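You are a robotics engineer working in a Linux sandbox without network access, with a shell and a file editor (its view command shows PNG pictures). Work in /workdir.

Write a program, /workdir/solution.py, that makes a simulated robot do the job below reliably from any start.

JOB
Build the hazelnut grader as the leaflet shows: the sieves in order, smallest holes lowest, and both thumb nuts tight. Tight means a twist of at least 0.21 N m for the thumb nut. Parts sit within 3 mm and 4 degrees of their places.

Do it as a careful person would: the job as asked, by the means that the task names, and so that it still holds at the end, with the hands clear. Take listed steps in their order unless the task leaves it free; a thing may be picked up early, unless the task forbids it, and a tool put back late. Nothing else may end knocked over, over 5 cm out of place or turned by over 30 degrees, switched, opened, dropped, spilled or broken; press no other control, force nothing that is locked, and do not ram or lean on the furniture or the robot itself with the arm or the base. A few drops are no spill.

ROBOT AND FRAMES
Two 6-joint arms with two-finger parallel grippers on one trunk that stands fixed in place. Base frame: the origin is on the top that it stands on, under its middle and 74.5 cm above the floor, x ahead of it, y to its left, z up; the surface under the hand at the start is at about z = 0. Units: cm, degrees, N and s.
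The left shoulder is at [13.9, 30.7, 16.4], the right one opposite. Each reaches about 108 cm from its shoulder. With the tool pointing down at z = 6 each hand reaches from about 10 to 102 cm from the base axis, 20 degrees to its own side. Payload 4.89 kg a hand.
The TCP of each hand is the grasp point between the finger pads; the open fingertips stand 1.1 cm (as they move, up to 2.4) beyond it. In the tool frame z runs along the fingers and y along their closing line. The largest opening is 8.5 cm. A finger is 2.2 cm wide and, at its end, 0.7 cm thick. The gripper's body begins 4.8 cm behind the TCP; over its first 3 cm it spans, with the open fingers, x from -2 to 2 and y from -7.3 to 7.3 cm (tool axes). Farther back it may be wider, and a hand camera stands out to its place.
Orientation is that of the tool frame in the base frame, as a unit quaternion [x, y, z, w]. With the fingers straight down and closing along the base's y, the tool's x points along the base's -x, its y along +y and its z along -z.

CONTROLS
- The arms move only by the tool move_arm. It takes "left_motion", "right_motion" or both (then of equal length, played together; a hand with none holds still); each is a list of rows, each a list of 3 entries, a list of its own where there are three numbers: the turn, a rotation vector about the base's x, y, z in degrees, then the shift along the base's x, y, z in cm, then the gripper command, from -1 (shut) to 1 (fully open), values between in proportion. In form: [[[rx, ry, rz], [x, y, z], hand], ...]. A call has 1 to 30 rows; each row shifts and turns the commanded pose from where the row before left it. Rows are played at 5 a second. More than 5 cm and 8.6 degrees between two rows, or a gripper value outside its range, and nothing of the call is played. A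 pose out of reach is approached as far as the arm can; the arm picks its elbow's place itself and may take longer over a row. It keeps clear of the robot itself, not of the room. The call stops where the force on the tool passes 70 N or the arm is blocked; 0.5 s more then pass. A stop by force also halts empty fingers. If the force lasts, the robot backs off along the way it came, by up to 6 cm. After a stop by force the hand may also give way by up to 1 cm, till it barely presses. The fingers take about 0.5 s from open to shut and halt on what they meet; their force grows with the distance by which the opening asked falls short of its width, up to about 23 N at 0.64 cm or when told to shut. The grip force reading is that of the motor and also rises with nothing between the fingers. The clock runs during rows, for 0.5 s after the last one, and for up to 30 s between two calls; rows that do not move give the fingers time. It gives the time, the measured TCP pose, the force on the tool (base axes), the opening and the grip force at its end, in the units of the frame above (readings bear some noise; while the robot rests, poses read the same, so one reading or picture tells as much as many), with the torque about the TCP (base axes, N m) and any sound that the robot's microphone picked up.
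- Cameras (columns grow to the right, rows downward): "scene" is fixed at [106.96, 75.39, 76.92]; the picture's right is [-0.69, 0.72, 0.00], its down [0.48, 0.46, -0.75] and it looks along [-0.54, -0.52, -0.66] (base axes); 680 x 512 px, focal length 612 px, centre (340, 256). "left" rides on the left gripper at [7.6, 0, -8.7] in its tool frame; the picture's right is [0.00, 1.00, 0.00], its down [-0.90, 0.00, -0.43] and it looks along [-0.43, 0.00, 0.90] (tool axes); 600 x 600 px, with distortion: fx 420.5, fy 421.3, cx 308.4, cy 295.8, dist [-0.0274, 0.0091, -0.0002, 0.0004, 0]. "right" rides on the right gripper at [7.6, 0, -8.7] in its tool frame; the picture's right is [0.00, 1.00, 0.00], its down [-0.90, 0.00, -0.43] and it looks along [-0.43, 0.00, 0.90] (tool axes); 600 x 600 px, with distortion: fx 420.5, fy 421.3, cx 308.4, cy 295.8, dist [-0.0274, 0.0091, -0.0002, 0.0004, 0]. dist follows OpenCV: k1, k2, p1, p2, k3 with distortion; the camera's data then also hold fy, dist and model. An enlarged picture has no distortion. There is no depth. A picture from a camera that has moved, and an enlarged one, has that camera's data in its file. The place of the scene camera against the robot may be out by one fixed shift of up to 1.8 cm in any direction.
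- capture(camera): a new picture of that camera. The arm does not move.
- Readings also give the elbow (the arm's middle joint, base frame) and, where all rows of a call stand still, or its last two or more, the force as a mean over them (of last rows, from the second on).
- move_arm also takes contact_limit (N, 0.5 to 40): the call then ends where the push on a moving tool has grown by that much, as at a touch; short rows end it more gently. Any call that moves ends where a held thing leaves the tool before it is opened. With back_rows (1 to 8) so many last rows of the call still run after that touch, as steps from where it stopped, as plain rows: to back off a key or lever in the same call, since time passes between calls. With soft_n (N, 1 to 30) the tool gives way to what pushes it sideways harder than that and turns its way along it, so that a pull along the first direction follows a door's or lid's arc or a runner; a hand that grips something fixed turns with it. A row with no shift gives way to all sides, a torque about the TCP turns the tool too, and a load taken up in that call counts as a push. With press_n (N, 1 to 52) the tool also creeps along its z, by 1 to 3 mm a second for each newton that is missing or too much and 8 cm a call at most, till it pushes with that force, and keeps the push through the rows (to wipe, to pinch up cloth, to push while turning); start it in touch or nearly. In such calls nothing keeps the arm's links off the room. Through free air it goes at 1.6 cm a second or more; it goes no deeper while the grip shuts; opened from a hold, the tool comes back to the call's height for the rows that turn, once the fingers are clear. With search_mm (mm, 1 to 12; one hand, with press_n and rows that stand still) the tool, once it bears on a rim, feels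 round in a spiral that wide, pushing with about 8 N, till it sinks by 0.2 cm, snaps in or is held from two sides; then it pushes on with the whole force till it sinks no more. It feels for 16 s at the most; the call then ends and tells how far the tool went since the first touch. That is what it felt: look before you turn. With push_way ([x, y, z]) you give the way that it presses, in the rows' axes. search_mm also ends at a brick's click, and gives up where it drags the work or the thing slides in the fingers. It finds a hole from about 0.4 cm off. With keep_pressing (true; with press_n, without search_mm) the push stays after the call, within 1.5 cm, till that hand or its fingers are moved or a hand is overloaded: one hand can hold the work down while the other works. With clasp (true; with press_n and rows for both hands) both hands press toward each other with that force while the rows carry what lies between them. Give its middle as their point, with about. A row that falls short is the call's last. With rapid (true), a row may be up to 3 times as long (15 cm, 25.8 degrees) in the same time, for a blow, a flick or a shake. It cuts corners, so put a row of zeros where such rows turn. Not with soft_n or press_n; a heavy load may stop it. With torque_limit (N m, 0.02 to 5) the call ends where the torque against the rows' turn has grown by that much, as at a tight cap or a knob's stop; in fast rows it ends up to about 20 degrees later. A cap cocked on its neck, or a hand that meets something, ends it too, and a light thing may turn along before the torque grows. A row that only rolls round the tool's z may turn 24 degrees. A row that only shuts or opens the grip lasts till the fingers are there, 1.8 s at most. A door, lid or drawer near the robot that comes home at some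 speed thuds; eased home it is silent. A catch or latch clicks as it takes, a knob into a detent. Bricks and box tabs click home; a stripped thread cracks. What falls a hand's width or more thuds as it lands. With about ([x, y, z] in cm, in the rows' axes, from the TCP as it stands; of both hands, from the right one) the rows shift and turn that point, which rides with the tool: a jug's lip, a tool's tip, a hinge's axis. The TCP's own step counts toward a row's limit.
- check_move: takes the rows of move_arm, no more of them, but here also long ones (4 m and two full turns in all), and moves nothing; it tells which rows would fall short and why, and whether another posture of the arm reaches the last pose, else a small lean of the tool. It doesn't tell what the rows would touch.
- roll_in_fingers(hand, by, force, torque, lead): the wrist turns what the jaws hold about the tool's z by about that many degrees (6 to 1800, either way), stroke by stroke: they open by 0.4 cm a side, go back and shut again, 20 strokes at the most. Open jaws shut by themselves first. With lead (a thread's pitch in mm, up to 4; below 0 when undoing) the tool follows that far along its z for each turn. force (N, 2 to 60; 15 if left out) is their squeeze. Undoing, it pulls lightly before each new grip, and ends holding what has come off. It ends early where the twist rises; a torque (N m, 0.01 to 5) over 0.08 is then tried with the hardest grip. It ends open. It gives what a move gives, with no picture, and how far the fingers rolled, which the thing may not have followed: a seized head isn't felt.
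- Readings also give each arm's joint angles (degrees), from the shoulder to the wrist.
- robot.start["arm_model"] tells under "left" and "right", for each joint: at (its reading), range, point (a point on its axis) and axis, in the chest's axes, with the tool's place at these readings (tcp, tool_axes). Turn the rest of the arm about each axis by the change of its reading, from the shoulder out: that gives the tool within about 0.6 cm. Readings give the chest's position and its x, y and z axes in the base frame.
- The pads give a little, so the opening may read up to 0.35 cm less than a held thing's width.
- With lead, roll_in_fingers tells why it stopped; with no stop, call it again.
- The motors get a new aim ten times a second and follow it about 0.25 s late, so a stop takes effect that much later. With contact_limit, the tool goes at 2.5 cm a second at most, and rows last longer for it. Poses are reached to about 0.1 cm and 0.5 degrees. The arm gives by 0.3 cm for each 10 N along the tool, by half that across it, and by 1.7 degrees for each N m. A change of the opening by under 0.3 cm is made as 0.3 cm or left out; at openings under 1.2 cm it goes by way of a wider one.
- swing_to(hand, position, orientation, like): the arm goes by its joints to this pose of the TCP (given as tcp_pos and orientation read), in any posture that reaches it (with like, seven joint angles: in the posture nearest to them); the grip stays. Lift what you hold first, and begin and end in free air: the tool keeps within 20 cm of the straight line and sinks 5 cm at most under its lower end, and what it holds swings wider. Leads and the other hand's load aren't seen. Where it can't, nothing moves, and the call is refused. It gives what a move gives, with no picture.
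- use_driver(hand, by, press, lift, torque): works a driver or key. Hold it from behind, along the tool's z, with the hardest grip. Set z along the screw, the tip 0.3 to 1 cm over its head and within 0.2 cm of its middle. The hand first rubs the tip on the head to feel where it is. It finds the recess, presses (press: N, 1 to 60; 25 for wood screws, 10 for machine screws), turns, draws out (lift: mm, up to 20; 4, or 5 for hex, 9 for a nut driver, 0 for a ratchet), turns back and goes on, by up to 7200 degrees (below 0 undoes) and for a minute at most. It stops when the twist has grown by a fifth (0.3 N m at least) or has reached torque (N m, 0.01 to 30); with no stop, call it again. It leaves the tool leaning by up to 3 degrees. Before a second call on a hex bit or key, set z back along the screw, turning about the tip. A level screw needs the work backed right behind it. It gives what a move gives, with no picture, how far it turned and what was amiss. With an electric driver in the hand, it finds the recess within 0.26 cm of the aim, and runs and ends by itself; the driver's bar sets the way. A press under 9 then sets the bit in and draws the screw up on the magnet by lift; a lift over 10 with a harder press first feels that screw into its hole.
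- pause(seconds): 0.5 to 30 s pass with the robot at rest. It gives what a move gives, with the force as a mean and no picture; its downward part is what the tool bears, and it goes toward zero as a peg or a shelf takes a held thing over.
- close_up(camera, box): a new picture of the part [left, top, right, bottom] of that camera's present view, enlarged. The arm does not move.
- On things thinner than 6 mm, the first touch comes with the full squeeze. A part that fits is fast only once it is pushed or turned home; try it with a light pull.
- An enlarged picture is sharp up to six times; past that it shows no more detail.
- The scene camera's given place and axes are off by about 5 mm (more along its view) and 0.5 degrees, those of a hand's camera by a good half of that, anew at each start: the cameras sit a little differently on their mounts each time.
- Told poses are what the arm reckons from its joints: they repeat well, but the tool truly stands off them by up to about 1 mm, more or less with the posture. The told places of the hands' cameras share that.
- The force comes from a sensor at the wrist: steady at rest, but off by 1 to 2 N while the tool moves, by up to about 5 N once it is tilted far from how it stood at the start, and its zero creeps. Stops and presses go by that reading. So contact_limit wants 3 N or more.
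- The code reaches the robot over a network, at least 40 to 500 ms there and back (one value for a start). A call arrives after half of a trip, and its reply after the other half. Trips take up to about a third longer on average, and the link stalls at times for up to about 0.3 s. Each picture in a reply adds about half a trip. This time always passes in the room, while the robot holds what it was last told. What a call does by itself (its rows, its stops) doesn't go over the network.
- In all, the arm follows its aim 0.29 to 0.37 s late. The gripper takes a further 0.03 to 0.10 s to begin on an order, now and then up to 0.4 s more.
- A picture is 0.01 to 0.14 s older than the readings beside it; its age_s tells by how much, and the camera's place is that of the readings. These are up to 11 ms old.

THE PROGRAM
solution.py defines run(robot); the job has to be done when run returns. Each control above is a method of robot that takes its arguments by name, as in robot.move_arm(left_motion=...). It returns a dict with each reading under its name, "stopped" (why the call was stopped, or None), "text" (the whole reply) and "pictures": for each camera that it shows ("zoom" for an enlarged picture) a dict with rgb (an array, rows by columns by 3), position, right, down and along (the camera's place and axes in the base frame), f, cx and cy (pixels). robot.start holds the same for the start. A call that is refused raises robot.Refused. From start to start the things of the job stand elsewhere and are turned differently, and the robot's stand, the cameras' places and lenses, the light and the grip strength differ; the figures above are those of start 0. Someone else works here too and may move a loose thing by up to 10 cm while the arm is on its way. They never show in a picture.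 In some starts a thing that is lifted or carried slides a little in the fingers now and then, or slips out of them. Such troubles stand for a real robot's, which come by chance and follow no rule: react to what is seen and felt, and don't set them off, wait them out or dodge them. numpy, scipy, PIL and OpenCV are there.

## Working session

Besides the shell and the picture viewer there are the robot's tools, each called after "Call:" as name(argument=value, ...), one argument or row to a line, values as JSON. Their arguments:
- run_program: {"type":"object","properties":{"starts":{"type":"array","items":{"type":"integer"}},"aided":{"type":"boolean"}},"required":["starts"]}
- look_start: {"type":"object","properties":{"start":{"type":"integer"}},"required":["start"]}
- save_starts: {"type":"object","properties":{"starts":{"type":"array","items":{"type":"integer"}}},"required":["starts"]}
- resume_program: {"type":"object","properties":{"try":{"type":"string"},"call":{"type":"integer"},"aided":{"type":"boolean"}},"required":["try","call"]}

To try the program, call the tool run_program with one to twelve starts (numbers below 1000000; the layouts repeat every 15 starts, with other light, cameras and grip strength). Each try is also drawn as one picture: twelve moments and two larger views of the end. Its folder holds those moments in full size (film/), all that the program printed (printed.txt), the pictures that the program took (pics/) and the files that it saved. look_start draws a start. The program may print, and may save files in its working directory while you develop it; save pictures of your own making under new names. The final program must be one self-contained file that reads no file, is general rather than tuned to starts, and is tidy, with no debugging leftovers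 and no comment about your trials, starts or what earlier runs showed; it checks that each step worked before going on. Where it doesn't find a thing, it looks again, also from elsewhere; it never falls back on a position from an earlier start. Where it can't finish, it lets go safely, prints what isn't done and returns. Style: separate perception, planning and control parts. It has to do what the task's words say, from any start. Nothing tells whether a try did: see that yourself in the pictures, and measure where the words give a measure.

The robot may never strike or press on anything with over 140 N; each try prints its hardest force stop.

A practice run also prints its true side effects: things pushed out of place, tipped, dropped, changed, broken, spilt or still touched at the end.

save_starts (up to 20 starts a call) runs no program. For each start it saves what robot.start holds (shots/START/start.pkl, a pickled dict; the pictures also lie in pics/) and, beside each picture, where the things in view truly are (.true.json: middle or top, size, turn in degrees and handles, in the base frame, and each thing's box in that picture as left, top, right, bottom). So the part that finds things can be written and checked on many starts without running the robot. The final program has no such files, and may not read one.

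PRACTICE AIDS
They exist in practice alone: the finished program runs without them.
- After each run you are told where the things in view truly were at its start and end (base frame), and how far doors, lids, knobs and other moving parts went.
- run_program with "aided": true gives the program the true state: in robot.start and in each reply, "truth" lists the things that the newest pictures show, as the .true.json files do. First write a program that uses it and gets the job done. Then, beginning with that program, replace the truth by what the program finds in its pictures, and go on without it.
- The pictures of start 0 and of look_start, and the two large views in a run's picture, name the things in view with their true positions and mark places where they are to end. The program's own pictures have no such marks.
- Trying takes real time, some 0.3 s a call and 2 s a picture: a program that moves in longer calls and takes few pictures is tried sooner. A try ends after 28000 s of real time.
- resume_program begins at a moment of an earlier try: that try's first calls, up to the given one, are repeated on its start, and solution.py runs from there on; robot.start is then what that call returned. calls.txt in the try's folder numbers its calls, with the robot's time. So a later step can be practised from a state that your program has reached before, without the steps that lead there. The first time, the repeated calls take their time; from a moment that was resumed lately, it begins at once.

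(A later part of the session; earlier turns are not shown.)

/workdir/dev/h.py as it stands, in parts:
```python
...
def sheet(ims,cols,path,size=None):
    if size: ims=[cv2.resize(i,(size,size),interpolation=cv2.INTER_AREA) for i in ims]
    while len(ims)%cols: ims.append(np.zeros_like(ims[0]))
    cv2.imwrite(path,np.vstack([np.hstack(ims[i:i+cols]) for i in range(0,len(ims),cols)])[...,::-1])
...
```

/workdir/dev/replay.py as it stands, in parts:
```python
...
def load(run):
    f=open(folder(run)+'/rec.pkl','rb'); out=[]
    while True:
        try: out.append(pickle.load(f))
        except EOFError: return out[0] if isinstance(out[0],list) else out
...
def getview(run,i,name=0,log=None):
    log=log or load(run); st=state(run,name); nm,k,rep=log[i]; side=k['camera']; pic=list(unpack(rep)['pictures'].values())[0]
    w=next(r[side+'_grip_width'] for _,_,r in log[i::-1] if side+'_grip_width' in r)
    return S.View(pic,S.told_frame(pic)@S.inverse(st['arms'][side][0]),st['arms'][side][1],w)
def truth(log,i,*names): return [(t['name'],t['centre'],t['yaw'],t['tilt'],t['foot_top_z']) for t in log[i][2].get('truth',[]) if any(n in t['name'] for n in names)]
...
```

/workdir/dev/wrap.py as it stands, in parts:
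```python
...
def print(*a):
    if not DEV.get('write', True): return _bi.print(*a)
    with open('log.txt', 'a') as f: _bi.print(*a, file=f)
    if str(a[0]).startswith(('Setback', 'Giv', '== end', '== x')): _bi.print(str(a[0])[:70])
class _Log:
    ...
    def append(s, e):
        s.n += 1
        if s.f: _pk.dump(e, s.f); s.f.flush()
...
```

```bash
cd /workdir; sed -n 420,530p src/d_control.py; cat dev/build.py; cat dev/wrap.py; cat dev/k2.py; cat dev/replay.py; cat dev/ed.py
```

```text
    def bring_over(self, arm, step, seat):
        """Brings the load to just above where it enters its place."""
        above = arm.holding_at(shifted(seat, (step.entry + 1.6) * Z))
        arm.move(at_height(above, max(arm.tool[2, 3], above[2, 3])), above, pace=3.0)
        if not self.see_load(arm):
            raise Setback(f"the {step.kind.name} can't be made out in the fingers")
        for gap in (0.9, 0.35):
            arm.move(arm.holding_at(shifted(seat, (step.entry + gap) * Z)), pace=0.4)

    def set_down(self, arm, step, yaw):
        """Lowers the load into its place and lets go of it there."""
        for _ in range(3):
            seat = self.find_seat(arm, step, yaw)
            self.bring_over(arm, step, seat)
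            touched = arm.feel(arm.holding_at(shifted(seat, -0.7 * Z)))
            seen = self.see_load(arm)
            reached = arm.tool @ arm.load.frame
            print("   down", np.round(reached[:3, 3] - seat[:3, 3], 2), round(tilt_of(reached), 1), touched, seen)
            if touched and step.has_entered(reached):
                return arm.release()
            arm.move(shifted(arm.tool, (step.entry + 1.0) * Z), pace=0.4)
        raise Setback(f"the {step.kind.name} won't go into its place")

    def free_hands(self):
        """Lays down what is held, lets go of what is pinched and lifts both hands clear."""
        for arm in self.arms.values():
            if arm.load:
                arm.put_down(arm.taken_at)
            if arm.asked_opening < arm.opening - 0.1:
                arm.grip(arm.opening + 1.2)
            arm.rise()

    # ---------------------------------------------------------------- the steps

    def install(self, step, part):
        """Takes a part to its place; gives the arm that did it and the part's pose there."""
        arm = self.arm_for(part.frame[:3, 3])
        self.set_down(arm, step, self.take(arm, part, step))
        frame = self.inspect(arm, step)
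        if not step.is_placed(frame, self.stand):
            raise Setback(f"the {step.kind.name} sits askew")
        return arm, frame

    def tighten(self, arm, step, frame):
        """Runs a nut down its thread till it is tight on its washer."""
        nut = Part(NUT, upright(frame[:3, 3], yaw_of(frame)))
        self.reach_around(arm, nut, step)
        turns = (nut.frame[2, 3] - step.top) / THREAD_PITCH + 3
        tight = arm.screw(min(1800.0, 360 * turns)) or arm.screw(1080.0)
        if not step.is_seated(self.inspect(arm, step), self.stand) or not tight:
            raise Setback("a thumb nut is not tight on its washer")

    def do_step(self, step, resumed):
        """One attempt at a step. A resumed one begins with a look at how far the last one got."""
        arm, frame = self.look_over_place(step) if resumed else (None, None)
        if frame is None:
            arm, frame = self.install(step, self.next_part(step.kind))
        elif not step.is_placed(frame, self.stand):
            arm, frame = self.install(step, Part(step.kind, frame))
        if step.kind is NUT:
            self.tighten(arm, step, frame)

    def retry(self, action):
        """Does an action, which is told whether it follows a setback; then nothing is taken to be where it was."""
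        for attempt in range(ATTEMPTS):
            try:
                if attempt:
                    self.free_hands()
                    self.loose = []
                return action(attempt > 0)
            except Setback as setback:
                if attempt == ATTEMPTS - 1:
                    raise
                print(f"Setback: {setback}.")

    def prepare(self):
        for arm in self.arms.values():
            arm.rise(SURVEY_HEIGHT)
        self.retry(lambda _: self.find_stand())
        for arm in self.arms.values():
            self.retry(lambda _: self.calibrate(arm))

    def advance(self):
        self.retry(lambda resumed: self.do_step(self.to_do[0], resumed))
        self.done.append(self.to_do.pop(0))

    def withdraw(self):
        self.free_hands()
        for side, arm in self.arms.items():
            arm.travel(tool_down(PARKING[side]))


def run(robot):
    builder = Builder(robot)
    try:
        builder.prepare()
        while builder.to_do:
            builder.advance()
        print("The grader is built and both thumb nuts are tight.")
    except Setback as setback:
        print(f"Giving up: {setback}. Not done: {', '.join(step.kind.name for step in builder.to_do)}.")
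    try:
        builder.retry(lambda _: builder.withdraw())
    except Setback as setback:
        print(f"The hands could not withdraw: {setback}.")
# usage: build.py [final] [stop=N] [state=path] [hook=file]
import sys,glob
src=''.join(open(f).read() for f in sorted(glob.glob('/workdir/src/[a-e]_*.py')))
a=dict(x.split('=') if '=' in x else (x,1) for x in sys.argv[1:])
if 'final' not in a:
    src+=open('/workdir/dev/wrap.py').read()
    if 'attempts' in a: src+=f"DEV['attempts']={a['attempts']}\n"
    if 'stop' in a: src+=f"DEV['stop_after']={a['stop']}\n"
    if 'state' in a: src+=f"DEV['state']={open(a['state'],'rb').read()!r}\n"
    if 'hook' in a: src+=open(a['hook']).read()+"\nDEV['hook']=hook\n"
compile(src,'solution.py','exec'); open('/workdir/solution.py','w').write(src); print(len(src.splitlines()),'lines')


# ---- dev wrapper ----
import pickle as _pk, os as _os, time as _tm, traceback as _tb, sys as _sys
DEV = dict(stop_after=None, state=None, hook=None)
import builtins as _bi
def print(*a):
    if not DEV.get('write', True): return _bi.print(*a)
    with open('log.txt', 'a') as f: _bi.print(*a, file=f)
    if str(a[0]).startswith(('Setback', 'Giv', '== end', '== x')): _bi.print(str(a[0])[:70])
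class _Log:
    def __init__(s): s.n = 0; s.f = open('rec.pkl', 'wb') if DEV.get('write', True) else None
    def __len__(s): return s.n
    def append(s, e):
        s.n += 1
        if s.f: _pk.dump(e, s.f); s.f.flush()
class _Rec:
    def __init__(s, r):
        s._r = r; s.Refused = r.Refused; s.start = r.start; s.log = _Log(); s.t = r.start.get('t'); s.truth = r.start.get('truth')
        s.log.append(('start', {'state': DEV['state']}, s._strip(r.start)))
    def _strip(s, rep):
        if not s.log.f: return None
        d = dict(rep); d['pictures'] = {k: {**v, 'rgb': cv2.imencode('.png', v['rgb'], [cv2.IMWRITE_PNG_COMPRESSION, 1])[1]} for k, v in rep.get('pictures', {}).items() if k != 'scene' and v['rgb'].size}
        return d
    def __getattr__(s, name):
        def f(**k):
            rep = getattr(s._r, name)(**k); s.log.append((name, k, s._strip(rep))); s.t = rep.get('t', s.t)
            if rep.get('stopped') and 'as much as was asked' not in rep['stopped'] and name != 'roll_in_fingers': print('   stop', len(s.log) - 1, name, rep['stopped'][:90])
            return rep
        return f
def _state(b):
    P = lambda p: p and (p.kind.name, p.frame, p.support, p.holes)
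    return dict(vacant=b.vacant, stand=b.stand, loose=[P(p) for p in b.loose], done=len(b.done),
                arms={k: (a.told_mount, a.mount, a.asked_opening, P(a.load), {**a.lens, 'rgb': np.zeros((600, 600, 0))}, a.tool, a.opening) for k, a in b.arms.items()})
def _restore(robot, st):
    K = {k.name: k for g in GROUPS for k in g}; P = lambda p: p and Part(K[p[0]], *p[1:])
    robot.start = dict(robot.start); robot.start['pictures'] = {k: v[4] for k, v in st['arms'].items()}
    if 'left_tcp_pos' not in robot.start: robot.start.update({k: v for k, v in robot.pause(seconds=.5).items() if k != 'pictures'})
    b = Builder(robot); b.stand = st['stand']; b.vacant = st.get('vacant', []); b.loose = [P(p) for p in st['loose']]
    for _ in range(st['done']): b.done.append(b.to_do.pop(0))
    for k, v in st['arms'].items():
        a = b.arms[k]; a.told_mount, a.mount, a.asked_opening = v[:3]; a.load = P(v[3])
    return b
def _mark(b, rec, name):
    _pk.dump(_state(b), open(f'state_{name}.pkl', 'wb')); print(f'== {name} call {len(rec.log) - 1} t {rec.t}')
def run(robot):
    rec = _Rec(robot); b = None; globals()['ATTEMPTS'] = DEV.get('attempts', ATTEMPTS)
    try:
        if DEV['state']:
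            b = _restore(rec, _pk.loads(DEV['state']))
        else:
            b = Builder(rec)
            if DEV['hook']:
                for arm in b.arms.values(): arm.rise(SURVEY_HEIGHT)
                b.find_stand(); b.calibrate(b.arms['left'])
            else: b.prepare()
            _mark(b, rec, 0)
        if DEV['hook']: DEV['hook'](b, rec)
        else:
            while b.to_do and len(b.done) != DEV['stop_after']:
                b.advance(); _mark(b, rec, len(b.done))
            if not b.to_do: b.withdraw(); _mark(b, rec, 'end')
    except BaseException:
        print(_tb.format_exc()[-900:])
        if b: _mark(b, rec, 'x')
def _truth(rec, arm, *names):
    r = rec.pause(seconds=.5)
    return [(t['name'][:6], t['centre'], t['yaw'], t['tilt']) for t in r.get('truth', []) if any(n in t['name'] for n in names)]
def _shots(b, rec, arm, p, tag):
    print('shots', tag, len(rec.log))
    b.stereo(arm, tool_down(p + 7 * Z), p, 2.5)
    t = _truth(rec, arm, 'nut', 'buffer', 'washer'); t = min(t, key=lambda e: np.linalg.norm(np.array(e[1][:2]) - p[:2]) + 2*(e[0][:3] not in tag)); print(tag, t)
    arm.travel(tool_down((44, 46, 38))); arm.look(np.array(t[1]), 2.4)
    return np.array(t[1])
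def _clear(b):
    arm = b.arms['left']; b.to_do = b.to_do[10:]; b.survey(NUT)
    big = [Part(SIEVE, f.frame) for f in likely_parts(arm.look(), SIEVE) if f.frame[1, 3] > 25]; b.loose += big
    one = min(big, key=lambda p: np.linalg.norm(p.frame[:2, 3] - (51, 47)))
    b.install(Step(SIEVE, 4.5), one); b.vacant = [one.frame[:3, 3] * [1, 1, 0] + MAT * Z]
    return arm
def tight_test(b, rec):
    arm = b.arms['left']
    b.to_do = [b.to_do[i] for i in (9, 10, 12, 14)]
    while len(b.to_do) > 1: b.advance(); _mark(b, rec, len(b.done))
    step = b.to_do[0]
    arm, frame = b.install(step, b.next_part(NUT)); _mark(b, rec, 'n')
    b.reach_around(arm, Part(NUT, upright(frame[:3, 3], yaw_of(frame))), step)
    for k in range(5):
        r = arm.screw(1800.0); arm.look_at(NUT, frame, 1.5)
        print(_truth(rec, arm, 'nut', 'stand', 'bar', 'buffer'))
        if r['stopped'] or r['fingers rolled'] < 700: break
    arm.grip(0.0); print('zero', rec.pause(seconds=1)['left_torque'], arm.opening)
    for k in range(8):
        r = arm.note(rec.move_arm(left_motion=[[[0, 0, -0.5], [0, 0, 0], -1]] * 3 + [[[0, 0, 0], [0, 0, 0], -1]] * 2, torque_limit=.3))
        print(k, round(tool_yaw(arm.tool), 1), r['left_torque'], r['left_wrist_force'], r['left_finger_force'], r['stopped'])
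        if abs(r['left_torque'][2]) > .4: break
    arm.grip(4.6); b.inspect(arm, step); print(_truth(rec, arm, 'nut', 'stand', 'bar', 'buffer'))
def tip_test(b, rec):
    arm = _clear(b)
    print([(p.kind.name, np.round(p.frame[:3, 3], 1)) for p in b.loose])
    flip = pose(np.zeros(3), turn(180 * X))
    nut = min((p for p in b.loose if p.kind is NUT), key=lambda p: -p.frame[1, 3]); b.measure(arm, nut, tool_down(Z * 1.3))
    fake = Part(NUT, pose(nut.middle - 0.8 * Z, turn(180 * X))); b.loose.remove(nut)
    end = b.tip(arm, fake); c = _shots(b, rec, arm, transform(end, -.5 * Z), 'thumb side')
    a = end[:3, 2] * [1, 1, 0]; a /= np.linalg.norm(a); R = swing(Z, a)
    end = b.tip(arm, Part(NUT, pose(c + .3 * a, R))); c = _shots(b, rec, arm, transform(end, -.5 * Z), 'thumb flipped'); _mark(b, rec, 'f')
    for box in [[left, 170, left + 240, 410] for left in (180, 360)]: arm.look_into(box)
    end = b.tip(arm, Part(NUT, pose(c - .7 * Z, turn(180 * X)))); c = _shots(b, rec, arm, transform(end, -.5 * Z), 'thumb side2')
    for box in [[left, 170, left + 240, 410] for left in (180, 360)]: arm.look_into(box)
    a = end[:3, 2] * [1, 1, 0]; a /= np.linalg.norm(a); R = swing(Z, a)
    end = b.tip(arm, Part(NUT, pose(c + .7 * a, R))); c = _shots(b, rec, arm, transform(end, -.5 * Z), 'thumb upright')
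def buffer_test(b, rec):
    arm = _clear(b); steps = b.to_do
    try:
        w = b.next_part(WASHER); b.take(arm, w, steps[2]); arm.put_down(shifted(arm.taken_at, (-4.5, 0, -.2))); arm.rise()
        c = _shots(b, rec, arm, w.frame[:3, 3] + (-4.5, 0, -.8), 'washer flat')
        for box in [[left, 170, left + 240, 410] for left in (180, 360)]: arm.look_into(box)
        w = Part(WASHER, upright(c + .08 * Z))
        b.take(arm, w, steps[2]); print('took', arm.opening, arm.taken_at[:3, 3], arm.load.frame[:3, 3]); arm.rise(); b.see_load(arm); print(arm.opening, arm.load.frame[:3, 3], tilt_of(arm.load.frame), _truth(rec, arm, 'washer'))
        arm.put_down(arm.taken_at); arm.rise()
    except Setback as s:
        print('Setback', s); b.free_hands()
    buf = max((p for p in b.loose if p.kind is BUFFER), key=lambda p: p.frame[0, 3]); b.measure(arm, buf, tool_down(Z * 1.3))
    b.loose.remove(buf)
    end = b.tip(arm, Part(BUFFER, pose(buf.middle - 0.55 * Z, turn(180 * X)))); c = _shots(b, rec, arm, transform(end, -.5 * Z), 'rubber side')
    for box in [[left, 170, left + 240, 410] for left in (180, 360)]: arm.look_into(box)
    a = end[:3, 2] * [1, 1, 0]; a /= np.linalg.norm(a); R = swing(Z, a)
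    end = b.tip(arm, Part(BUFFER, pose(c + .55 * a, R))); c = _shots(b, rec, arm, transform(end, -.5 * Z), 'rubber upright')
def hook(b, rec):
    x = rec.start['left_tcp_pos'][0]
    TESTS[min(TESTS, key=lambda k: abs(k - x))](b, rec)
TESTS = {43.54: tight_test, 41.67: tight_test, 51.02: tight_test, 47.98: tip_test, 55.22: tip_test, 47.53: buffer_test, 54.65: buffer_test}
# replay.py run [first last]: replays a recorded try through the current code; lists and draws the fits made in a range of calls
import sys,pickle,glob,time,os
import numpy as np, cv2
os.chdir('/workdir/tmp'); sys.path.insert(0,'/workdir/dev')
import h as H
S=H.S
exec(open('/workdir/dev/wrap.py').read(),S.__dict__)
def unpack(rep):
    d=dict(rep); d['pictures']={k:{**v,'rgb':cv2.imdecode(v['rgb'],1)} if v['rgb'].ndim<3 else v for k,v in rep['pictures'].items()}; return d
def folder(run):
    a,_,b=str(run).partition('_'); return glob.glob(f'/workdir/runs/{int(a):03d}_start{b or "*"}')[0]
def load(run):
    f=open(folder(run)+'/rec.pkl','rb'); out=[]
    while True:
        try: out.append(pickle.load(f))
        except EOFError: return out[0] if isinstance(out[0],list) else out
def state(run,name): return pickle.load(open(folder(run)+f'/state_{name}.pkl','rb'))
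def getview(run,i,name=0,log=None):
    log=log or load(run); st=state(run,name); nm,k,rep=log[i]; side=k['camera']; pic=list(unpack(rep)['pictures'].values())[0]
    w=next(r[side+'_grip_width'] for _,_,r in log[i::-1] if side+'_grip_width' in r)
    return S.View(pic,S.told_frame(pic)@S.inverse(st['arms'][side][0]),st['arms'][side][1],w)
def truth(log,i,*names): return [(t['name'],t['centre'],t['yaw'],t['tilt'],t['foot_top_z']) for t in log[i][2].get('truth',[]) if any(n in t['name'] for n in names)]
if __name__=='__main__':
    log=load(sys.argv[1]); a,b=int(sys.argv[2]),int(sys.argv[3])
    for i in range(a,min(b+1,len(log))):
        nm,k,r=log[i]; side=k.get('camera') or k.get('hand') or ('left' if 'left_motion' in k else 'right')
        if 't' in r and side+'_tcp_pos' in r:
            T=H.readpose(r,side)
            print(i,nm[:5],side[0],r['t'],r[side+'_tcp_pos'],'yaw %.1f tilt %.1f'%(S.tool_yaw(T),S.tilt_of(T)),'w',r[side+'_grip_width'],'F',r[side+'_wrist_force'],'T',r[side+'_torque'],(r['stopped'] or '')[:60],*([truth(log,i,*sys.argv[4:])] if sys.argv[4:] else []))
        else: print(i,nm,side[0],k.get('box',''),*([truth(log,i,*sys.argv[4:])] if sys.argv[4:] else []))
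def edit(p,*pairs):
    p='/workdir/src/'+p; s=open(p).read()
    for a,b in pairs:
        assert a in s,(p,a[:60]); s=s.replace(a,b)
    open(p,'w').write(s)
def between(p,a,b,new):
    p='/workdir/src/'+p; s=open(p).read(); i=s.index(a); j=s.index(b,i) if b else len(s); open(p,'w').write(s[:i]+new+s[j:])
```

```bash
cd /workdir; cat dev/h.py; ls runs; cat runs/015_start10/log.txt | head -50; nproc; free -g
```

```text
import sys,pickle,glob,json,time,os
import numpy as np, cv2
src=''.join(open(f).read() for f in sorted(glob.glob('/workdir/src/[a-e]_*.py')))
open('/workdir/tmp/sol_mod.py','w').write(src); sys.path.insert(0,'/workdir/tmp')
from sol_mod import *
import sol_mod as S
np.set_printoptions(precision=3,suppress=True,linewidth=170)
def readpose(r,h): return pose(r[h+'_tcp_pos'],Rotation.from_quat(r[h+'_orientation']).as_matrix())
def mount0(start,h):
    d=pickle.load(open(f'/workdir/shots/{start}/start.pkl','rb')); return inverse(readpose(d,h))@told_frame(d['pictures'][h])
def xview(run,name,start,corr=np.zeros(6)):
    d=pickle.load(open(f'/workdir/runs/{run}/x_{name}.pkl','rb')); d['rgb']=cv2.imread(f'/workdir/runs/{run}/x_{name}.png')[...,::-1].copy()
    h=d['cam']; m=mount0(start,h); tool=told_frame(d)@inverse(m)
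    return View(d,tool,m@pose(corr[:3],turn(np.degrees(corr[3:]))),d['read'][h+'_grip_width'])
def draw(view,items,path=None,mask=True):
    im=np.clip(view.image,0,255).astype(np.uint8).copy()
    if mask:
        cs,_=cv2.findContours(view.free,cv2.RETR_LIST,cv2.CHAIN_APPROX_NONE); cv2.drawContours(im,cs,-1,(0,255,255),1)
    for outline,frame in items:
        pts,px,n=outline_in_view(view,outline,frame); ok=view.sees(px)
        if not ok.any(): continue
        tol=max(1,.014*view.scale(pts.mean(0)))
        off,c,lw=nearest_edges(view,px,n,1.8*tol); c=c*(lw<.35*c)
        for p,o,k,s in zip(px,off,c,ok):
            if s: cv2.circle(im,tuple(np.round(p*16).astype(int)),16,(0,255,0) if abs(o)<tol and k>view.faint else (255,0,255),-1,cv2.LINE_AA,4)
    if path: cv2.imwrite(path,im[...,::-1])
    return im
def sheet(ims,cols,path,size=None):
    if size: ims=[cv2.resize(i,(size,size),interpolation=cv2.INTER_AREA) for i in ims]
    while len(ims)%cols: ims.append(np.zeros_like(ims[0]))
    cv2.imwrite(path,np.vstack([np.hstack(ims[i:i+cols]) for i in range(0,len(ims),cols)])[...,::-1])
def desc(f): return f"{f.frame[:3,3]} yaw {yaw_of(f.frame):.2f} tilt {tilt_of(f.frame):.2f} sup {f.support:.2f} vis {f.in_view:.2f}"
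002_start1
003_start1
004_start13
005_start2
006_start5
007_start0
008_start1
009_start1
010_start1
011_start1
012_start3
012_start4
012_start6
012_start7
013_start1
014_start15
014_start17
014_start18
014_start19
014_start20
014_start21
014_start22
014_start23
014_start24
014_start25
015_start0
015_start10
015_start11
015_start2
015_start3
015_start8
015_start9
== 0 call 17 t 37.1
   down [0.06 0.05 0.05] 0.2 True True
   placed [0.05 0.05 0.05] 0.2 0.85
shots washer flat 67
washer flat ('washer', [58.4, 50.9, 0.9], 76.0, 0)
Setback the fingers missed the washer
   stop 85 move_arm stopped in row 3 (left hand): the held thing left the tool; the commanded pose is now the 
:
  File "solution.py", line 1534, in run
    if DEV['hook']: DEV['hook'](b, rec)
                    ~~~~~~~~~~~^^^^^^^^
  File "solution.py", line 1608, in hook
    TESTS[min(TESTS, key=lambda k: abs(k - x))](b, rec)
    ~~~~~~~~~~~~~~~~~~~~~~~~~~~~~~~~~~~~~~~~~~~^^^^^^^^
  File "solution.py", line 1599, in buffer_test
    print('Setback', s); b.free_hands()
                         ~~~~~~~~~~~~^^
  File "solution.py", line 1402, in free_hands
    arm.rise()
    ~~~~~~~~^^
  File "solution.py", line 1031, in rise
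    self.move(at_height(self.tool, height), pace=3.0)
    ~~~~~~~~~^^^^^^^^^^^^^^^^^^^^^^^^^^^^^^^^^^^^^^^^
  File "solution.py", line 1020, in move
    raise Setback(f"the {self.side} arm fell short: {stopped or 'out of reach'}")
<run_path>.Setback: the left arm fell short: stopped in row 3 (left hand): the held thing left the tool; the commanded pose is now the measured one

== x call 85 t 162.0
2
               total        used        free      shared  buff/cache   available
Mem:               3           0           3           0           0           3
Swap:              0           0           0
```

```bash
cd /workdir; python dev/replay.py 15_10 68 85 washer | cut -c1-330; echo; python dev/replay.py 15_11 76 86 washer | cut -c1-330
```

```text
68 close_up l [352, 235, 473, 356] [('washer', [62.9, 46.5, 1.7], 90.0, 0, [1.6, 1.8]), ('washer', [58.4, 50.9, 0.9], 76.0, 0, [0.8, 1.0])]
69 move_ l 138.8 [58.38, 55.38, 7.91] yaw 0.2 tilt 0.1 w 3.46 F [0.2, 0.2, 0.1] T [-0.06, 0.04, -0.01]  [('washer', [62.9, 46.5, 1.7], 90.0, 0, [1.6, 1.8]), ('washer', [58.4, 50.9, 0.9], 76.0, 0, [0.8, 1.0])]
70 close_up l [133, 239, 255, 360] [('washer', [62.9, 46.5, 1.7], 90.0, 0, [1.6, 1.8]), ('washer', [58.4, 50.9, 0.9], 76.0, 0, [0.8, 1.0])]
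71 pause r 140.1 [41.99, -30.0, 37.99] yaw -0.1 tilt 0.0 w 8.51 F [0.4, 0.1, -0.7] T [-0.02, 0.05, -0.02]  [('washer', [62.9, 46.5, 1.7], 90.0, 0, [1.6, 1.8]), ('washer', [58.4, 50.9, 0.9], 76.0, 0, [0.8, 1.0])]
72 move_ l 143.7 [44.0, 46.02, 38.04] yaw 0.2 tilt 0.0 w 3.46 F [0.6, 0.5, 0.1] T [-0.09, 0.09, -0.01]  [('washer', [62.9, 46.5, 1.7], 90.0, 0, [1.6, 1.8]), ('washer', [58.4, 50.9, 0.9], 76.0, 0, [0.8, 1.0])]
73 close_up l [286, 236, 406, 356] [('washer', [62.9, 46.5, 1.7], 90.0, 0, [1.6, 1.8]), ('washer', [58.4, 50.9, 0.9], 76.0, 0, [0.8, 1.0])]
74 close_up l [180, 170, 420, 410] [('washer', [62.9, 46.5, 1.7], 90.0, 0, [1.6, 1.8]), ('washer', [58.4, 50.9, 0.9], 76.0, 0, [0.8, 1.0])]
75 close_up l [360, 170, 600, 410] [('washer', [62.9, 46.5, 1.7], 90.0, 0, [1.6, 1.8]), ('washer', [58.4, 50.9, 0.9], 76.0, 0, [0.8, 1.0])]
76 move_ l 148.0 [58.46, 46.39, 7.78] yaw 0.2 tilt 0.0 w 3.46 F [0.2, -0.1, 0.1] T [0.0, 0.04, 0.01]  [('washer', [62.9, 46.5, 1.7], 90.0, 0, [1.6, 1.8]), ('washer', [58.4, 50.9, 0.9], 76.0, 0, [0.8, 1.0])]
77 close_up l [354, 237, 474, 357] [('washer', [62.9, 46.5, 1.7], 90.0, 0, [1.6, 1.8]), ('washer', [58.4, 50.9, 0.9], 76.0, 0, [0.8, 1.0])]
78 move_ l 150.3 [58.35, 55.42, 7.79] yaw 0.2 tilt 0.1 w 3.46 F [0.2, -0.1, -0.2] T [-0.02, 0.04, 0.01]  [('washer', [62.9, 46.5, 1.7], 90.0, 0, [1.6, 1.8]), ('washer', [58.4, 50.9, 0.9], 76.0, 0, [0.8, 1.0])]
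79 close_up l [133, 241, 253, 361] [('washer', [62.9, 46.5, 1.7], 90.0, 0, [1.6, 1.8]), ('washer', [58.4, 50.9, 0.9], 76.0, 0, [0.8, 1.0])]
80 move_ l 155.5 [58.35, 50.85, 5.19] yaw -76.9 tilt 0.1 w 3.46 F [0.5, 0.4, 0.1] T [-0.07, 0.08, 0.01]  [('washer', [62.9, 46.5, 1.7], 90.0, 0, [1.6, 1.8]), ('washer', [58.4, 50.9, 0.9], 76.0, 0, [0.8, 1.0])]
81 move_ l 157.3 [58.42, 50.75, 4.03] yaw -76.9 tilt 0.1 w 3.46 F [-0.2, 0.4, 0.0] T [-0.06, -0.01, -0.01]  [('washer', [62.9, 46.5, 1.7], 90.0, 0, [1.6, 1.8]), ('washer', [58.4, 50.9, 0.9], 76.0, 0, [0.8, 1.0])]
82 close_up l [243, 286, 363, 406] [('washer', [62.9, 46.5, 1.7], 90.0, 0, [1.6, 1.8]), ('washer', [58.4, 50.9, 0.9], 76.0, 0, [0.8, 1.0])]
83 move_ l 159.3 [58.35, 50.81, 3.39] yaw -77.1 tilt 0.1 w 3.46 F [0.4, 0.3, 0.0] T [-0.06, 0.06, 0.01] stopped in row 5 (left hand): the force on the tool changed  [('washer', [62.9, 46.5, 1.7], 90.0, 0, [1.6, 1.8]), ('washer', [58.4, 50.9, 0.9], 76.0, 0, [0.8, 1.0])]
84 move_ l 160.9 [58.34, 50.8, 3.42] yaw -77.1 tilt 0.1 w 0.0 F [-0.1, 0.0, 0.6] T [-0.05, 0.03, 0.0]  [('washer', [62.9, 46.5, 1.7], 90.0, 0, [1.6, 1.8]), ('washer', [58.3, 50.9, 0.9], 76.0, 0, [0.8, 1.0])]
85 move_ l 162.0 [58.36, 50.85, 10.14] yaw -77.1 tilt 0.2 w 0.0 F [0.1, 0.3, -0.4] T [-0.05, 0.05, -0.01] stopped in row 3 (left hand): the held thing left the tool;  [('washer', [62.9, 46.5, 1.7], 90.0, 0, [1.6, 1.8]), ('washer', [58.3, 50.9, 0.9], 76.0, 0, [0.8, 1.0])]

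76 pause r 178.3 [41.97, -29.96, 38.01] yaw 0.0 tilt 0.0 w 8.51 F [0.7, 0.2, -0.6] T [-0.03, 0.08, 0.0]  [('washer', [62.9, 46.5, 1.7], 90.0, 0, [1.6, 1.8]), ('washer', [58.4, 51.0, 0.9], 90.0, 0, [0.8, 1.0])]
77 move_ l 182.3 [44.01, 45.94, 38.02] yaw -0.1 tilt 0.3 w 3.37 F [-0.7, -0.1, -0.1] T [0.02, -0.08, 0.0]  [('washer', [62.9, 46.5, 1.7], 90.0, 0, [1.6, 1.8]), ('washer', [58.4, 51.0, 0.9], 90.0, 0, [0.8, 1.0])]
78 close_up l [288, 233, 408, 353] [('washer', [62.9, 46.5, 1.7], 90.0, 0, [1.6, 1.8]), ('washer', [58.4, 51.0, 0.9], 90.0, 0, [0.8, 1.0])]
79 close_up l [180, 170, 420, 410] [('washer', [62.9, 46.5, 1.7], 90.0, 0, [1.6, 1.8]), ('washer', [58.4, 51.0, 0.9], 90.0, 0, [0.8, 1.0])]
80 close_up l [360, 170, 600, 410] [('washer', [62.9, 46.5, 1.7], 90.0, 0, [1.6, 1.8]), ('washer', [58.4, 51.0, 0.9], 90.0, 0, [0.8, 1.0])]
81 move_ l 188.7 [58.3, 46.53, 7.82] yaw -0.1 tilt 0.3 w 3.37 F [-0.4, -0.1, 0.1] T [0.0, -0.07, 0.02]  [('washer', [62.9, 46.5, 1.7], 90.0, 0, [1.6, 1.8]), ('washer', [58.4, 51.0, 0.9], 90.0, 0, [0.8, 1.0])]
82 close_up l [352, 234, 472, 354] [('washer', [62.9, 46.5, 1.7], 90.0, 0, [1.6, 1.8]), ('washer', [58.4, 51.0, 0.9], 90.0, 0, [0.8, 1.0])]
83 move_ l 191.9 [58.43, 55.53, 7.79] yaw -0.1 tilt 0.3 w 3.37 F [-0.5, -0.8, -0.4] T [0.11, -0.09, 0.0]  [('washer', [62.9, 46.5, 1.7], 90.0, 0, [1.6, 1.8]), ('washer', [58.4, 51.0, 0.9], 90.0, 0, [0.8, 1.0])]
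84 close_up l [137, 232, 257, 352] [('washer', [62.9, 46.5, 1.7], 90.0, 0, [1.6, 1.8]), ('washer', [58.4, 51.0, 0.9], 90.0, 0, [0.8, 1.0])]
85 move_ l 198.0 [58.37, 50.9, 5.19] yaw 75.5 tilt 0.2 w 3.37 F [-0.5, -0.5, -0.5] T [0.06, -0.07, 0.01]  [('washer', [62.9, 46.5, 1.7], 90.0, 0, [1.6, 1.8]), ('washer', [58.4, 51.0, 0.9], 90.0, 0, [0.8, 1.0])]
86 move_ l 200.2 [58.37, 50.91, 4.0] yaw 75.3 tilt 0.2 w 3.37 F [-0.6, -0.4, -0.2] T [0.05, -0.1, 0.01]  [('washer', [62.9, 46.5, 1.7], 90.0, 0, [1.6, 1.8]), ('washer', [58.4, 51.0, 0.9], 90.0, 0, [0.8, 1.0])]
```

```bash
cd /workdir; cat runs/015_start0/log.txt | cut -c1-250; echo; cat runs/015_start2/log.txt | cut -c1-250; echo; cat runs/015_start8/log.txt | cut -c1-250
```

```text
== 0 call 17 t 36.8
   down [ 0.01 -0.06 -0.09] 0.4 True True
   placed [-0.    0.02 -0.13] 3.7 0.73
Setback: the clamp bar sits askew.
   over [ 0.1  -0.03 -0.12] 1.4 0.77 0.55
== 1 call 56 t 111.2
   down [-0.08 -0.02  2.98] 0.3 True True
   down [ 0.06 -0.05  2.98] 4.2 True True
   down [ 0.02 -0.02  2.94] 0.2 True True
Setback: the rubber buffer won't go into its place.
   over [-0.5  -0.53  0.52] 1.6 0.2 0.55
   down [-0.06  0.01 -0.03] 0.6 True True
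   placed [ 0.1  -0.04 -0.09] 0.3 0.83
== 2 call 164 t 292.1
   down [-0.04  0.04  0.39] 0.2 True True
   placed [ 0.12  0.02 -0.05] 0.3 0.68
== 3 call 191 t 339.9
   down [-0.06 -0.08  1.62] 0.2 True True
   down [ 0.02 -0.02  0.65] 0.2 True True
   placed [ 0.17 -0.03  0.6 ] 0.0 0.82
== n call 228 t 404.1
None 0]]
fingers rolled: 1080.0
strokes: 7 [45.92657202  7.79533583 27.35191039] 0.6482179164255326
[('sieve ', [45.9, 15.5, 13.0], 90.0, 0), ('clamp ', [45.8, 15.4, 22.6], 90.0, 0), ('rubber', [45.8, 7.7, 23.6], 90.0, 0), ('rubber', [62.3, 58.0, 1.4], 90.0, 0), ('thumb ', [45.9, 7.7, 25.4], 90.0, 0)]
None 0]]
fingers rolled: 1080.0
strokes: 7 [45.91434406  7.76522687 26.91425247] 0.6681689594009813
[('sieve ', [45.9, 15.5, 13.0], 90.0, 0), ('clamp ', [45.8, 15.4, 22.6], 90.0, 0), ('rubber', [45.8, 7.6, 23.6], 90.0, 0), ('rubber', [62.3, 58.0, 1.4], 90.0, 0), ('thumb ', [45.9, 7.7, 25.0], 91.0, 0)]
the twist at the wrist rose to the torque asked for 0]]
fingers rolled: 39.0
strokes: 2
stopped: the twist at the wrist rose to the torque asked for [46.05739563  7.78214647 26.97468337] 0.5841684028555673
[('sieve ', [45.8, 15.5, 13.0], 90.0, 0), ('clamp ', [45.8, 15.4, 22.6], 90.0, 0), ('rubber', [45.8, 7.6, 23.6], 90.0, 0), ('rubber', [62.3, 58.0, 1.4], 90.0, 0), ('thumb ', [45.9, 7.7, 25.0], 80.0, 0)]
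zero [0.24, -0.12, 0.09] 2.76
0 -1.7 [-0.02, -0.08, 0.24] [-0.3, -0.6, -0.5] 23.2 None
1 -3.3 [0.1, -0.08, 0.24] [-0.3, -1.8, -0.3] 22.5 None
2 -4.7 [0.0, 0.04, 0.26] [0.2, -0.7, 0.4] 23.0 None
3 -6.3 [0.28, -0.07, 0.15] [-0.2, -1.5, 0.0] 22.6 None
4 -8.0 [0.08, -0.11, 0.25] [-0.6, -1.8, -0.2] 23.0 None
5 -9.4 [0.21, -0.1, 0.22] [-0.4, -0.9, 0.3] 22.6 None
6 -10.8 [-0.07, -0.01, 0.19] [-0.2, -0.4, 0.0] 21.8 None
7 -12.2 [0.04, 0.01, 0.15] [0.4, -1.6, 0.3] 23.6 None
   placed [ 0.36 -0.15 -0.44] 2.0 0.67
[('sieve ', [45.8, 15.5, 13.0], 90.0, 0), ('clamp ', [45.8, 15.4, 22.6], 90.0, 0), ('rubber', [45.8, 7.6, 23.6], 90.0, 0), ('rubber', [62.3, 58.0, 1.4], 90.0, 0), ('thumb ', [45.8, 7.7, 25.0], 78.0, 0)]

== 0 call 17 t 33.7
   down [ 0.02 -0.05 -0.08] 0.2 True True
   placed [ 0.02 -0.03 -0.19] 1.6 0.66
== 1 call 51 t 91.0
   down [ 0.08 -0.01 -0.03] 0.3 True True
   placed [ 0.06 -0.   -0.04] 0.1 0.72
== 2 call 91 t 152.8
   down [ 0.06 -0.04  0.39] 0.3 True True
   placed [ 0.02 -0.01  0.01] 0.7 0.73
== 3 call 118 t 197.2
   down [-0.02 -0.01  0.71] 0.1 True True
   placed [-0.01 -0.01  0.64] 0.4 0.8
== n call 144 t 240.2
None 0]]
fingers rolled: 1080.0
strokes: 7 [46.88652677  7.49123862 27.49564116] 0.6681368904554501
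[('sieve ', [47.0, 15.2, 13.0], 89.0, 0), ('clamp ', [47.1, 15.1, 22.6], -91.0, 0), ('rubber', [47.0, 7.4, 23.6], 89.0, 0), ('rubber', [62.4, 58.0, 1.4], 90.0, 0), ('thumb ', [46.9, 7.4, 25.4], 89.0, 0)]
None 0]]
fingers rolled: 1080.0
strokes: 7 [46.8497219   7.42257826 27.13063041] 0.3437674580362284
[('sieve ', [47.0, 15.2, 13.0], 89.0, 0), ('clamp ', [47.1, 15.1, 22.6], -91.0, 0), ('rubber', [46.9, 7.4, 23.6], 89.0, 0), ('rubber', [62.4, 58.0, 1.4], 90.0, 0), ('thumb ', [46.9, 7.4, 25.0], 90.0, 0)]
the twist at the wrist rose to the torque asked for 0]]
fingers rolled: 20.0
strokes: 2
stopped: the twist at the wrist rose to the torque asked for [46.88811647  7.42404772 27.14798804] 0.3437647080476458
[('sieve ', [47.0, 15.2, 13.0], 89.0, 0), ('clamp ', [47.1, 15.1, 22.6], -91.0, 0), ('rubber', [46.9, 7.4, 23.6], 88.0, 0), ('rubber', [62.4, 58.0, 1.4], 90.0, 0), ('thumb ', [46.9, 7.4, 25.0], 81.0, 0)]
zero [-0.23, -0.05, 0.05] 2.77
   stop 170 move_arm stopped in row 4 (left hand): the torque grew by the amount asked; the commanded pose is n
0 -1.7 [0.04, 0.07, -0.15] [0.4, -0.7, 0.3] 29.4 stopped in row 4 (left hand): the torque grew by the amount asked; the commanded pose is now the measured one
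   stop 171 move_arm stopped in row 4 (left hand): the torque grew by the amount asked; the commanded pose is n
1 -2.3 [-0.01, 0.12, -0.15] [1.1, 0.1, 0.9] 30.2 stopped in row 4 (left hand): the torque grew by the amount asked; the commanded pose is now the measured one
   stop 172 move_arm stopped in row 5 (left hand): the torque grew by the amount asked; the commanded pose is n
2 -2.6 [-0.18, 0.15, 0.03] [0.8, -0.1, 0.6] 30.4 stopped in row 5 (left hand): the torque grew by the amount asked; the commanded pose is now the measured one
   stop 173 move_arm stopped in row 4 (left hand): the torque grew by the amount asked; the commanded pose is n
3 -2.9 [0.06, 0.1, -0.03] [0.9, -0.3, 0.6] 29.6 stopped in row 4 (left hand): the torque grew by the amount asked; the commanded pose is now the measured one
   stop 174 move_arm stopped in row 4 (left hand): the torque grew by the amount asked; the commanded pose is n
4 -3.2 [0.03, 0.12, -0.01] [0.9, 0.0, 0.7] 29.9 stopped in row 4 (left hand): the torque grew by the amount asked; the commanded pose is now the measured one
   stop 175 move_arm stopped in row 4 (left hand): the torque grew by the amount asked; the commanded pose is n
5 -3.7 [-0.03, 0.11, -0.02] [0.9, 0.2, 0.8] 29.6 stopped in row 4 (left hand): the torque grew by the amount asked; the commanded pose is now the measured one
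   stop 176 move_arm stopped in row 4 (left hand): the torque grew by the amount asked; the commanded pose is n
6 -4.0 [0.05, 0.0, -0.02] [0.3, -0.4, 0.8] 29.8 stopped in row 4 (left hand): the torque grew by the amount asked; the commanded pose is now the measured one
   stop 177 move_arm stopped in row 4 (left hand): the torque grew by the amount asked; the commanded pose is n
7 -4.4 [-0.16, 0.05, 0.07] [0.2, -0.1, 0.5] 29.9 stopped in row 4 (left hand): the torque grew by the amount asked; the commanded pose is now the measured one
   placed [ 0.16 -0.08 -0.52] 2.0 0.71
[('sieve ', [47.0, 15.2, 13.0], 89.0, 0), ('clamp ', [47.1, 15.1, 22.6], -91.0, 0), ('rubber', [46.9, 7.4, 23.6], 88.0, 0), ('rubber', [62.4, 58.0, 1.4], 90.0, 0), ('thumb ', [46.9, 7.4, 25.0], 80.0, 0)]

== 0 call 17 t 37.7
   down [ 0.02 -0.01  0.02] 0.1 True True
   placed [ 0.02 -0.03  0.06] 0.1 0.83
[('thumb nut', array([62. , 31.5,  2. ])), ('rubber buffer', array([56.5, 58.1,  1.6])), ('rubber buffer', array([62.6, 58.1,  1.6])), ('washer', array([62.9, 51. ,  1.6])), ('washer', array([63. , 46.5,  1.6])), ('thumb nut', array([62. , 38.5,  2.1
   tip [(array([61.3, 38.9,  3.6]), -30, 35, 1.4), (array([50.8, 48.1,  3. ]), 90, 50, 1.3)]
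shots thumb side 68
thumb side ('washer', [62.9, 46.5, 1.7], 90.0, 0)
   tip [(array([62.9, 46.7,  3.5]), 90, 0, 1.1), (array([50.8, 48.1,  3. ]), 90, 50, 1.3)]
Traceback (most recent call last):
  File "solution.py", line 1534, in run
    if DEV['hook']: DEV['hook'](b, rec)
                    ~~~~~~~~~~~^^^^^^^^
  File "solution.py", line 1608, in hook
    TESTS[min(TESTS, key=lambda k: abs(k - x))](b, rec)
    ~~~~~~~~~~~~~~~~~~~~~~~~~~~~~~~~~~~~~~~~~~~^^^^^^^^
  File "solution.py", line 1583, in tip_test
    end = b.tip(arm, Part(NUT, pose(c + .3 * a, R))); c = _shots(b, rec, arm, transform(end, -.5 * Z), 'thumb flipped'); _mark(b, rec, 'f')
  File "solution.py", line 1366, in tip
    raise Setback(f"the fingers missed the {part.kind.name}")
<run_path>.Setback: the fingers missed the thumb nut

== x call 78 t 174.3
```

```bash
cd /workdir; python dev/replay.py 15_0 66 125 | cut -c1-170; python dev/replay.py 15_11 87 90 | cut -c1-200
```

```text
66 close_up l [348, 222, 468, 342]
67 close_up l [251, 271, 371, 391]
68 close_up l [126, 198, 246, 318]
69 close_up l [126, 149, 246, 269]
70 move_ l 129.0 [44.0, 46.01, 37.94] yaw -0.1 tilt 0.2 w 3.79 F [-0.5, -0.6, -0.9] T [0.1, -0.09, 0.0] 
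71 move_ l 132.8 [62.49, 53.42, 8.17] yaw -0.1 tilt 0.2 w 3.79 F [0.0, -0.4, -0.3] T [0.07, -0.02, 0.03] 
72 close_up l [355, 244, 475, 364]
73 move_ l 135.0 [62.38, 62.45, 8.16] yaw -0.2 tilt 0.3 w 3.79 F [-0.1, -0.9, -0.1] T [0.13, -0.03, 0.01] 
74 close_up l [134, 247, 254, 367]
75 move_ l 138.2 [62.36, 58.11, 5.97] yaw -0.1 tilt 0.3 w 3.79 F [-0.2, -0.6, 0.2] T [0.08, -0.03, 0.02] 
76 move_ l 140.0 [62.32, 58.02, 4.86] yaw -0.1 tilt 0.3 w 3.79 F [-0.4, -0.7, 0.4] T [0.11, -0.07, 0.01] 
77 close_up l [244, 285, 364, 405]
78 move_ l 142.3 [62.38, 58.07, 3.35] yaw -0.1 tilt 0.3 w 3.79 F [0.1, -0.2, -0.1] T [0.04, 0.0, 0.01] 
79 move_ l 144.1 [62.38, 58.07, 3.36] yaw -0.1 tilt 0.3 w 1.75 F [-0.3, -0.5, 0.1] T [0.07, -0.05, 0.01] 
80 move_ l 146.3 [62.39, 58.09, 5.34] yaw -0.1 tilt 0.3 w 1.75 F [0.1, -0.4, -0.4] T [0.06, 0.0, 0.0] 
81 close_up l [238, 306, 366, 434]
82 move_ l 153.7 [46.64, 6.05, 33.03] yaw -0.1 tilt 0.2 w 1.75 F [-0.9, 0.0, 0.3] T [0.0, -0.13, 0.01] 
83 move_ l 155.7 [45.8, 3.28, 32.64] yaw -0.1 tilt 0.2 w 1.75 F [-0.6, -0.3, -0.1] T [0.05, -0.1, 0.01] 
84 close_up l [349, 237, 469, 357]
85 move_ l 157.9 [45.84, 12.32, 32.6] yaw -0.1 tilt 0.1 w 1.75 F [-0.2, -0.3, -0.3] T [0.06, -0.06, 0.01] 
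86 close_up l [137, 237, 257, 357]
87 move_ l 160.6 [45.85, 7.75, 30.31] yaw -0.6 tilt 0.6 w 1.75 F [-0.1, -0.2, 0.3] T [0.03, -0.02, 0.01] 
88 close_up l [238, 306, 366, 435]
89 move_ l 162.9 [45.98, 7.79, 29.59] yaw -0.6 tilt 0.6 w 1.75 F [-0.2, 0.1, -0.3] T [0.0, -0.05, 0.02] 
90 move_ l 164.8 [45.93, 7.72, 29.1] yaw -0.6 tilt 0.6 w 1.75 F [-0.5, -0.5, -0.2] T [0.07, -0.09, 0.02] 
91 move_ l 166.6 [45.93, 7.73, 28.57] yaw -0.6 tilt 0.6 w 1.75 F [-0.5, -0.6, -0.3] T [0.13, -0.12, 0.01] stopped in row 6 (left hand): the force on the tool changed 
92 close_up l [238, 306, 366, 435]
93 move_ l 170.5 [45.92, 7.72, 32.6] yaw -0.6 tilt 0.6 w 1.75 F [-0.5, 0.0, -0.8] T [0.02, -0.09, 0.0] 
94 move_ l 173.1 [45.71, 3.32, 32.58] yaw -0.6 tilt 0.3 w 1.75 F [-0.5, -0.3, -0.6] T [0.05, -0.09, 0.01] 
95 close_up l [347, 238, 467, 358]
96 move_ l 175.3 [45.82, 12.26, 32.59] yaw -0.6 tilt 0.2 w 1.75 F [-0.3, -1.1, 0.1] T [0.16, -0.07, 0.0] 
97 close_up l [138, 238, 258, 358]
98 move_ l 178.0 [45.95, 7.74, 30.23] yaw -0.1 tilt 0.5 w 1.75 F [-0.4, -0.5, -0.1] T [0.07, -0.09, 0.01] 
99 close_up l [238, 306, 367, 435]
100 move_ l 180.3 [45.97, 7.78, 29.49] yaw -0.7 tilt 0.6 w 1.75 F [-0.6, -0.4, 0.3] T [0.06, -0.09, 0.0] 
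101 move_ l 182.1 [46.04, 7.73, 28.92] yaw -0.6 tilt 0.4 w 1.75 F [-0.7, -0.6, 0.6] T [0.1, -0.11, 0.02] 
102 move_ l 183.9 [46.02, 7.75, 28.54] yaw -0.6 tilt 0.4 w 1.75 F [-0.5, -0.2, 0.4] T [0.03, -0.08, 0.02] stopped in row 6 (left hand): the force on the tool changed 
103 close_up l [238, 306, 367, 435]
104 move_ l 187.7 [46.03, 7.74, 32.52] yaw -0.6 tilt 0.4 w 1.75 F [-0.5, -0.2, -0.5] T [0.03, -0.09, 0.0] 
105 move_ l 190.3 [45.77, 3.35, 32.66] yaw -0.6 tilt 0.4 w 1.75 F [-0.7, -0.3, 0.3] T [0.06, -0.12, 0.01] 
106 close_up l [349, 236, 469, 356]
107 move_ l 192.5 [45.8, 12.29, 32.61] yaw -0.2 tilt 0.2 w 1.75 F [-0.4, -0.9, -0.6] T [0.13, -0.07, -0.01] 
108 close_up l [138, 238, 258, 358]
109 move_ l 195.2 [45.82, 7.82, 30.17] yaw -0.6 tilt 4.4 w 1.75 F [-0.6, -0.1, 0.5] T [0.03, -0.1, 0.01] 
110 close_up l [238, 307, 367, 435]
111 move_ l 197.5 [45.83, 7.7, 29.55] yaw -0.6 tilt 4.4 w 1.75 F [-0.5, -0.2, 0.4] T [0.02, -0.07, 0.01] 
112 move_ l 199.3 [45.83, 7.7, 28.93] yaw -0.6 tilt 4.4 w 1.75 F [-0.1, -0.2, 0.5] T [0.02, -0.02, 0.01] 
113 move_ l 200.9 [45.84, 7.74, 28.56] yaw -0.6 tilt 4.4 w 1.75 F [-0.6, -0.5, 0.5] T [0.08, -0.08, 0.01] stopped in row 5 (left hand): the force on the tool changed 
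114 close_up l [238, 307, 366, 435]
115 move_ l 204.8 [45.82, 7.73, 32.54] yaw -0.6 tilt 4.4 w 1.75 F [-0.5, -0.7, -0.9] T [0.09, -0.11, -0.01] 
116 move_ l 211.5 [62.46, 58.15, 6.46] yaw -0.1 tilt 0.3 w 1.75 F [-0.5, -0.6, -0.1] T [0.12, -0.09, 0.01] 
117 move_ l 212.9 [62.45, 58.15, 6.46] yaw -0.1 tilt 0.3 w 1.75 F [0.0, -0.5, -0.2] T [0.1, -0.02, 0.01] 
118 move_ l 216.3 [62.31, 58.04, 3.3] yaw -0.1 tilt 0.3 w 1.75 F [-0.8, -0.7, 0.5] T [0.12, -0.12, 0.02] stopped in row 13 (left hand): the force on the tool changed
119 move_ l 217.9 [62.31, 58.04, 3.29] yaw -0.1 tilt 0.3 w 3.84 F [-0.6, -0.5, 0.0] T [0.1, -0.09, 0.03] 
120 move_ l 221.3 [62.31, 58.04, 32.97] yaw -0.1 tilt 0.3 w 3.84 F [0.0, -0.1, -0.4] T [0.02, -0.01, 0.01] 
121 move_ l 223.1 [62.31, 58.04, 32.96] yaw -0.1 tilt 0.3 w 8.52 F [-0.2, -0.6, -0.3] T [0.1, -0.04, 0.01] 
122 move_ l 227.1 [43.93, 14.95, 38.01] yaw -0.1 tilt 0.1 w 8.52 F [0.1, -0.1, -0.1] T [0.02, 0.0, 0.0] 
123 capture l 
124 move_ l 230.9 [45.8, 3.28, 33.03] yaw -0.1 tilt 0.0 w 8.52 F [-0.7, -0.6, 0.6] T [0.09, -0.1, 0.02] 
125 close_up l [349, 234, 469, 354]
87 close_up l [246, 279, 366, 399]
88 move_ l 203.0 [58.35, 50.9, 3.29] yaw 75.5 tilt 0.2 w 3.37 F [-0.8, -0.7, 0.0] T [0.11, -0.13, 0.02] stopped in row 5 (left hand): the force on the tool changed 
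89 move_ l 205.2 [58.35, 50.9, 3.3] yaw 75.5 tilt 0.2 w 0.0 F [-0.7, -0.6, 0.2] T [0.04, -0.11, 0.0] 
90 move_ l 206.6 [58.39, 50.94, 8.62] yaw 75.3 tilt 0.1 w 0.0 F [-1.5, -0.3, -0.8] T [0.04, -0.21, -0.01] stopped in row 2 (left hand): the held thing left the tool; 
```

```bash
cd /workdir; cat > dev/v1.py <<'E'
import sys; sys.path.insert(0,'/workdir/dev')
from replay import *
log=load('15_0'); ims=[]
for i in (84,86,88,92,103,114):
    v=getview('15_0',i,0,log); ims.append(np.clip(v.image,0,255).astype(np.uint8))
H.sheet(ims,3,'/workdir/tmp/a.png',480)
print(truth(log,84,'stand','post','sieve s','clamp'))
print([t for t in log[84][2].get('truth',[]) if 'stand' in t['name']])
E
python dev/v1.py
```

```text
[('sieve stand', [45.9, 15.5, 13.0], 90.0, 0, [0.0, 26.1]), ('clamp bar', [45.9, 15.5, 22.6], 90.0, 0, [22.1, 23.1])]
[{'name': 'sieve stand', 'centre': [45.9, 15.5, 13.0], 'size': [20.0, 12.8, 26.1], 'yaw': 90.0, 'tilt': 0, 'foot_top_z': [0.0, 26.1]}]
```

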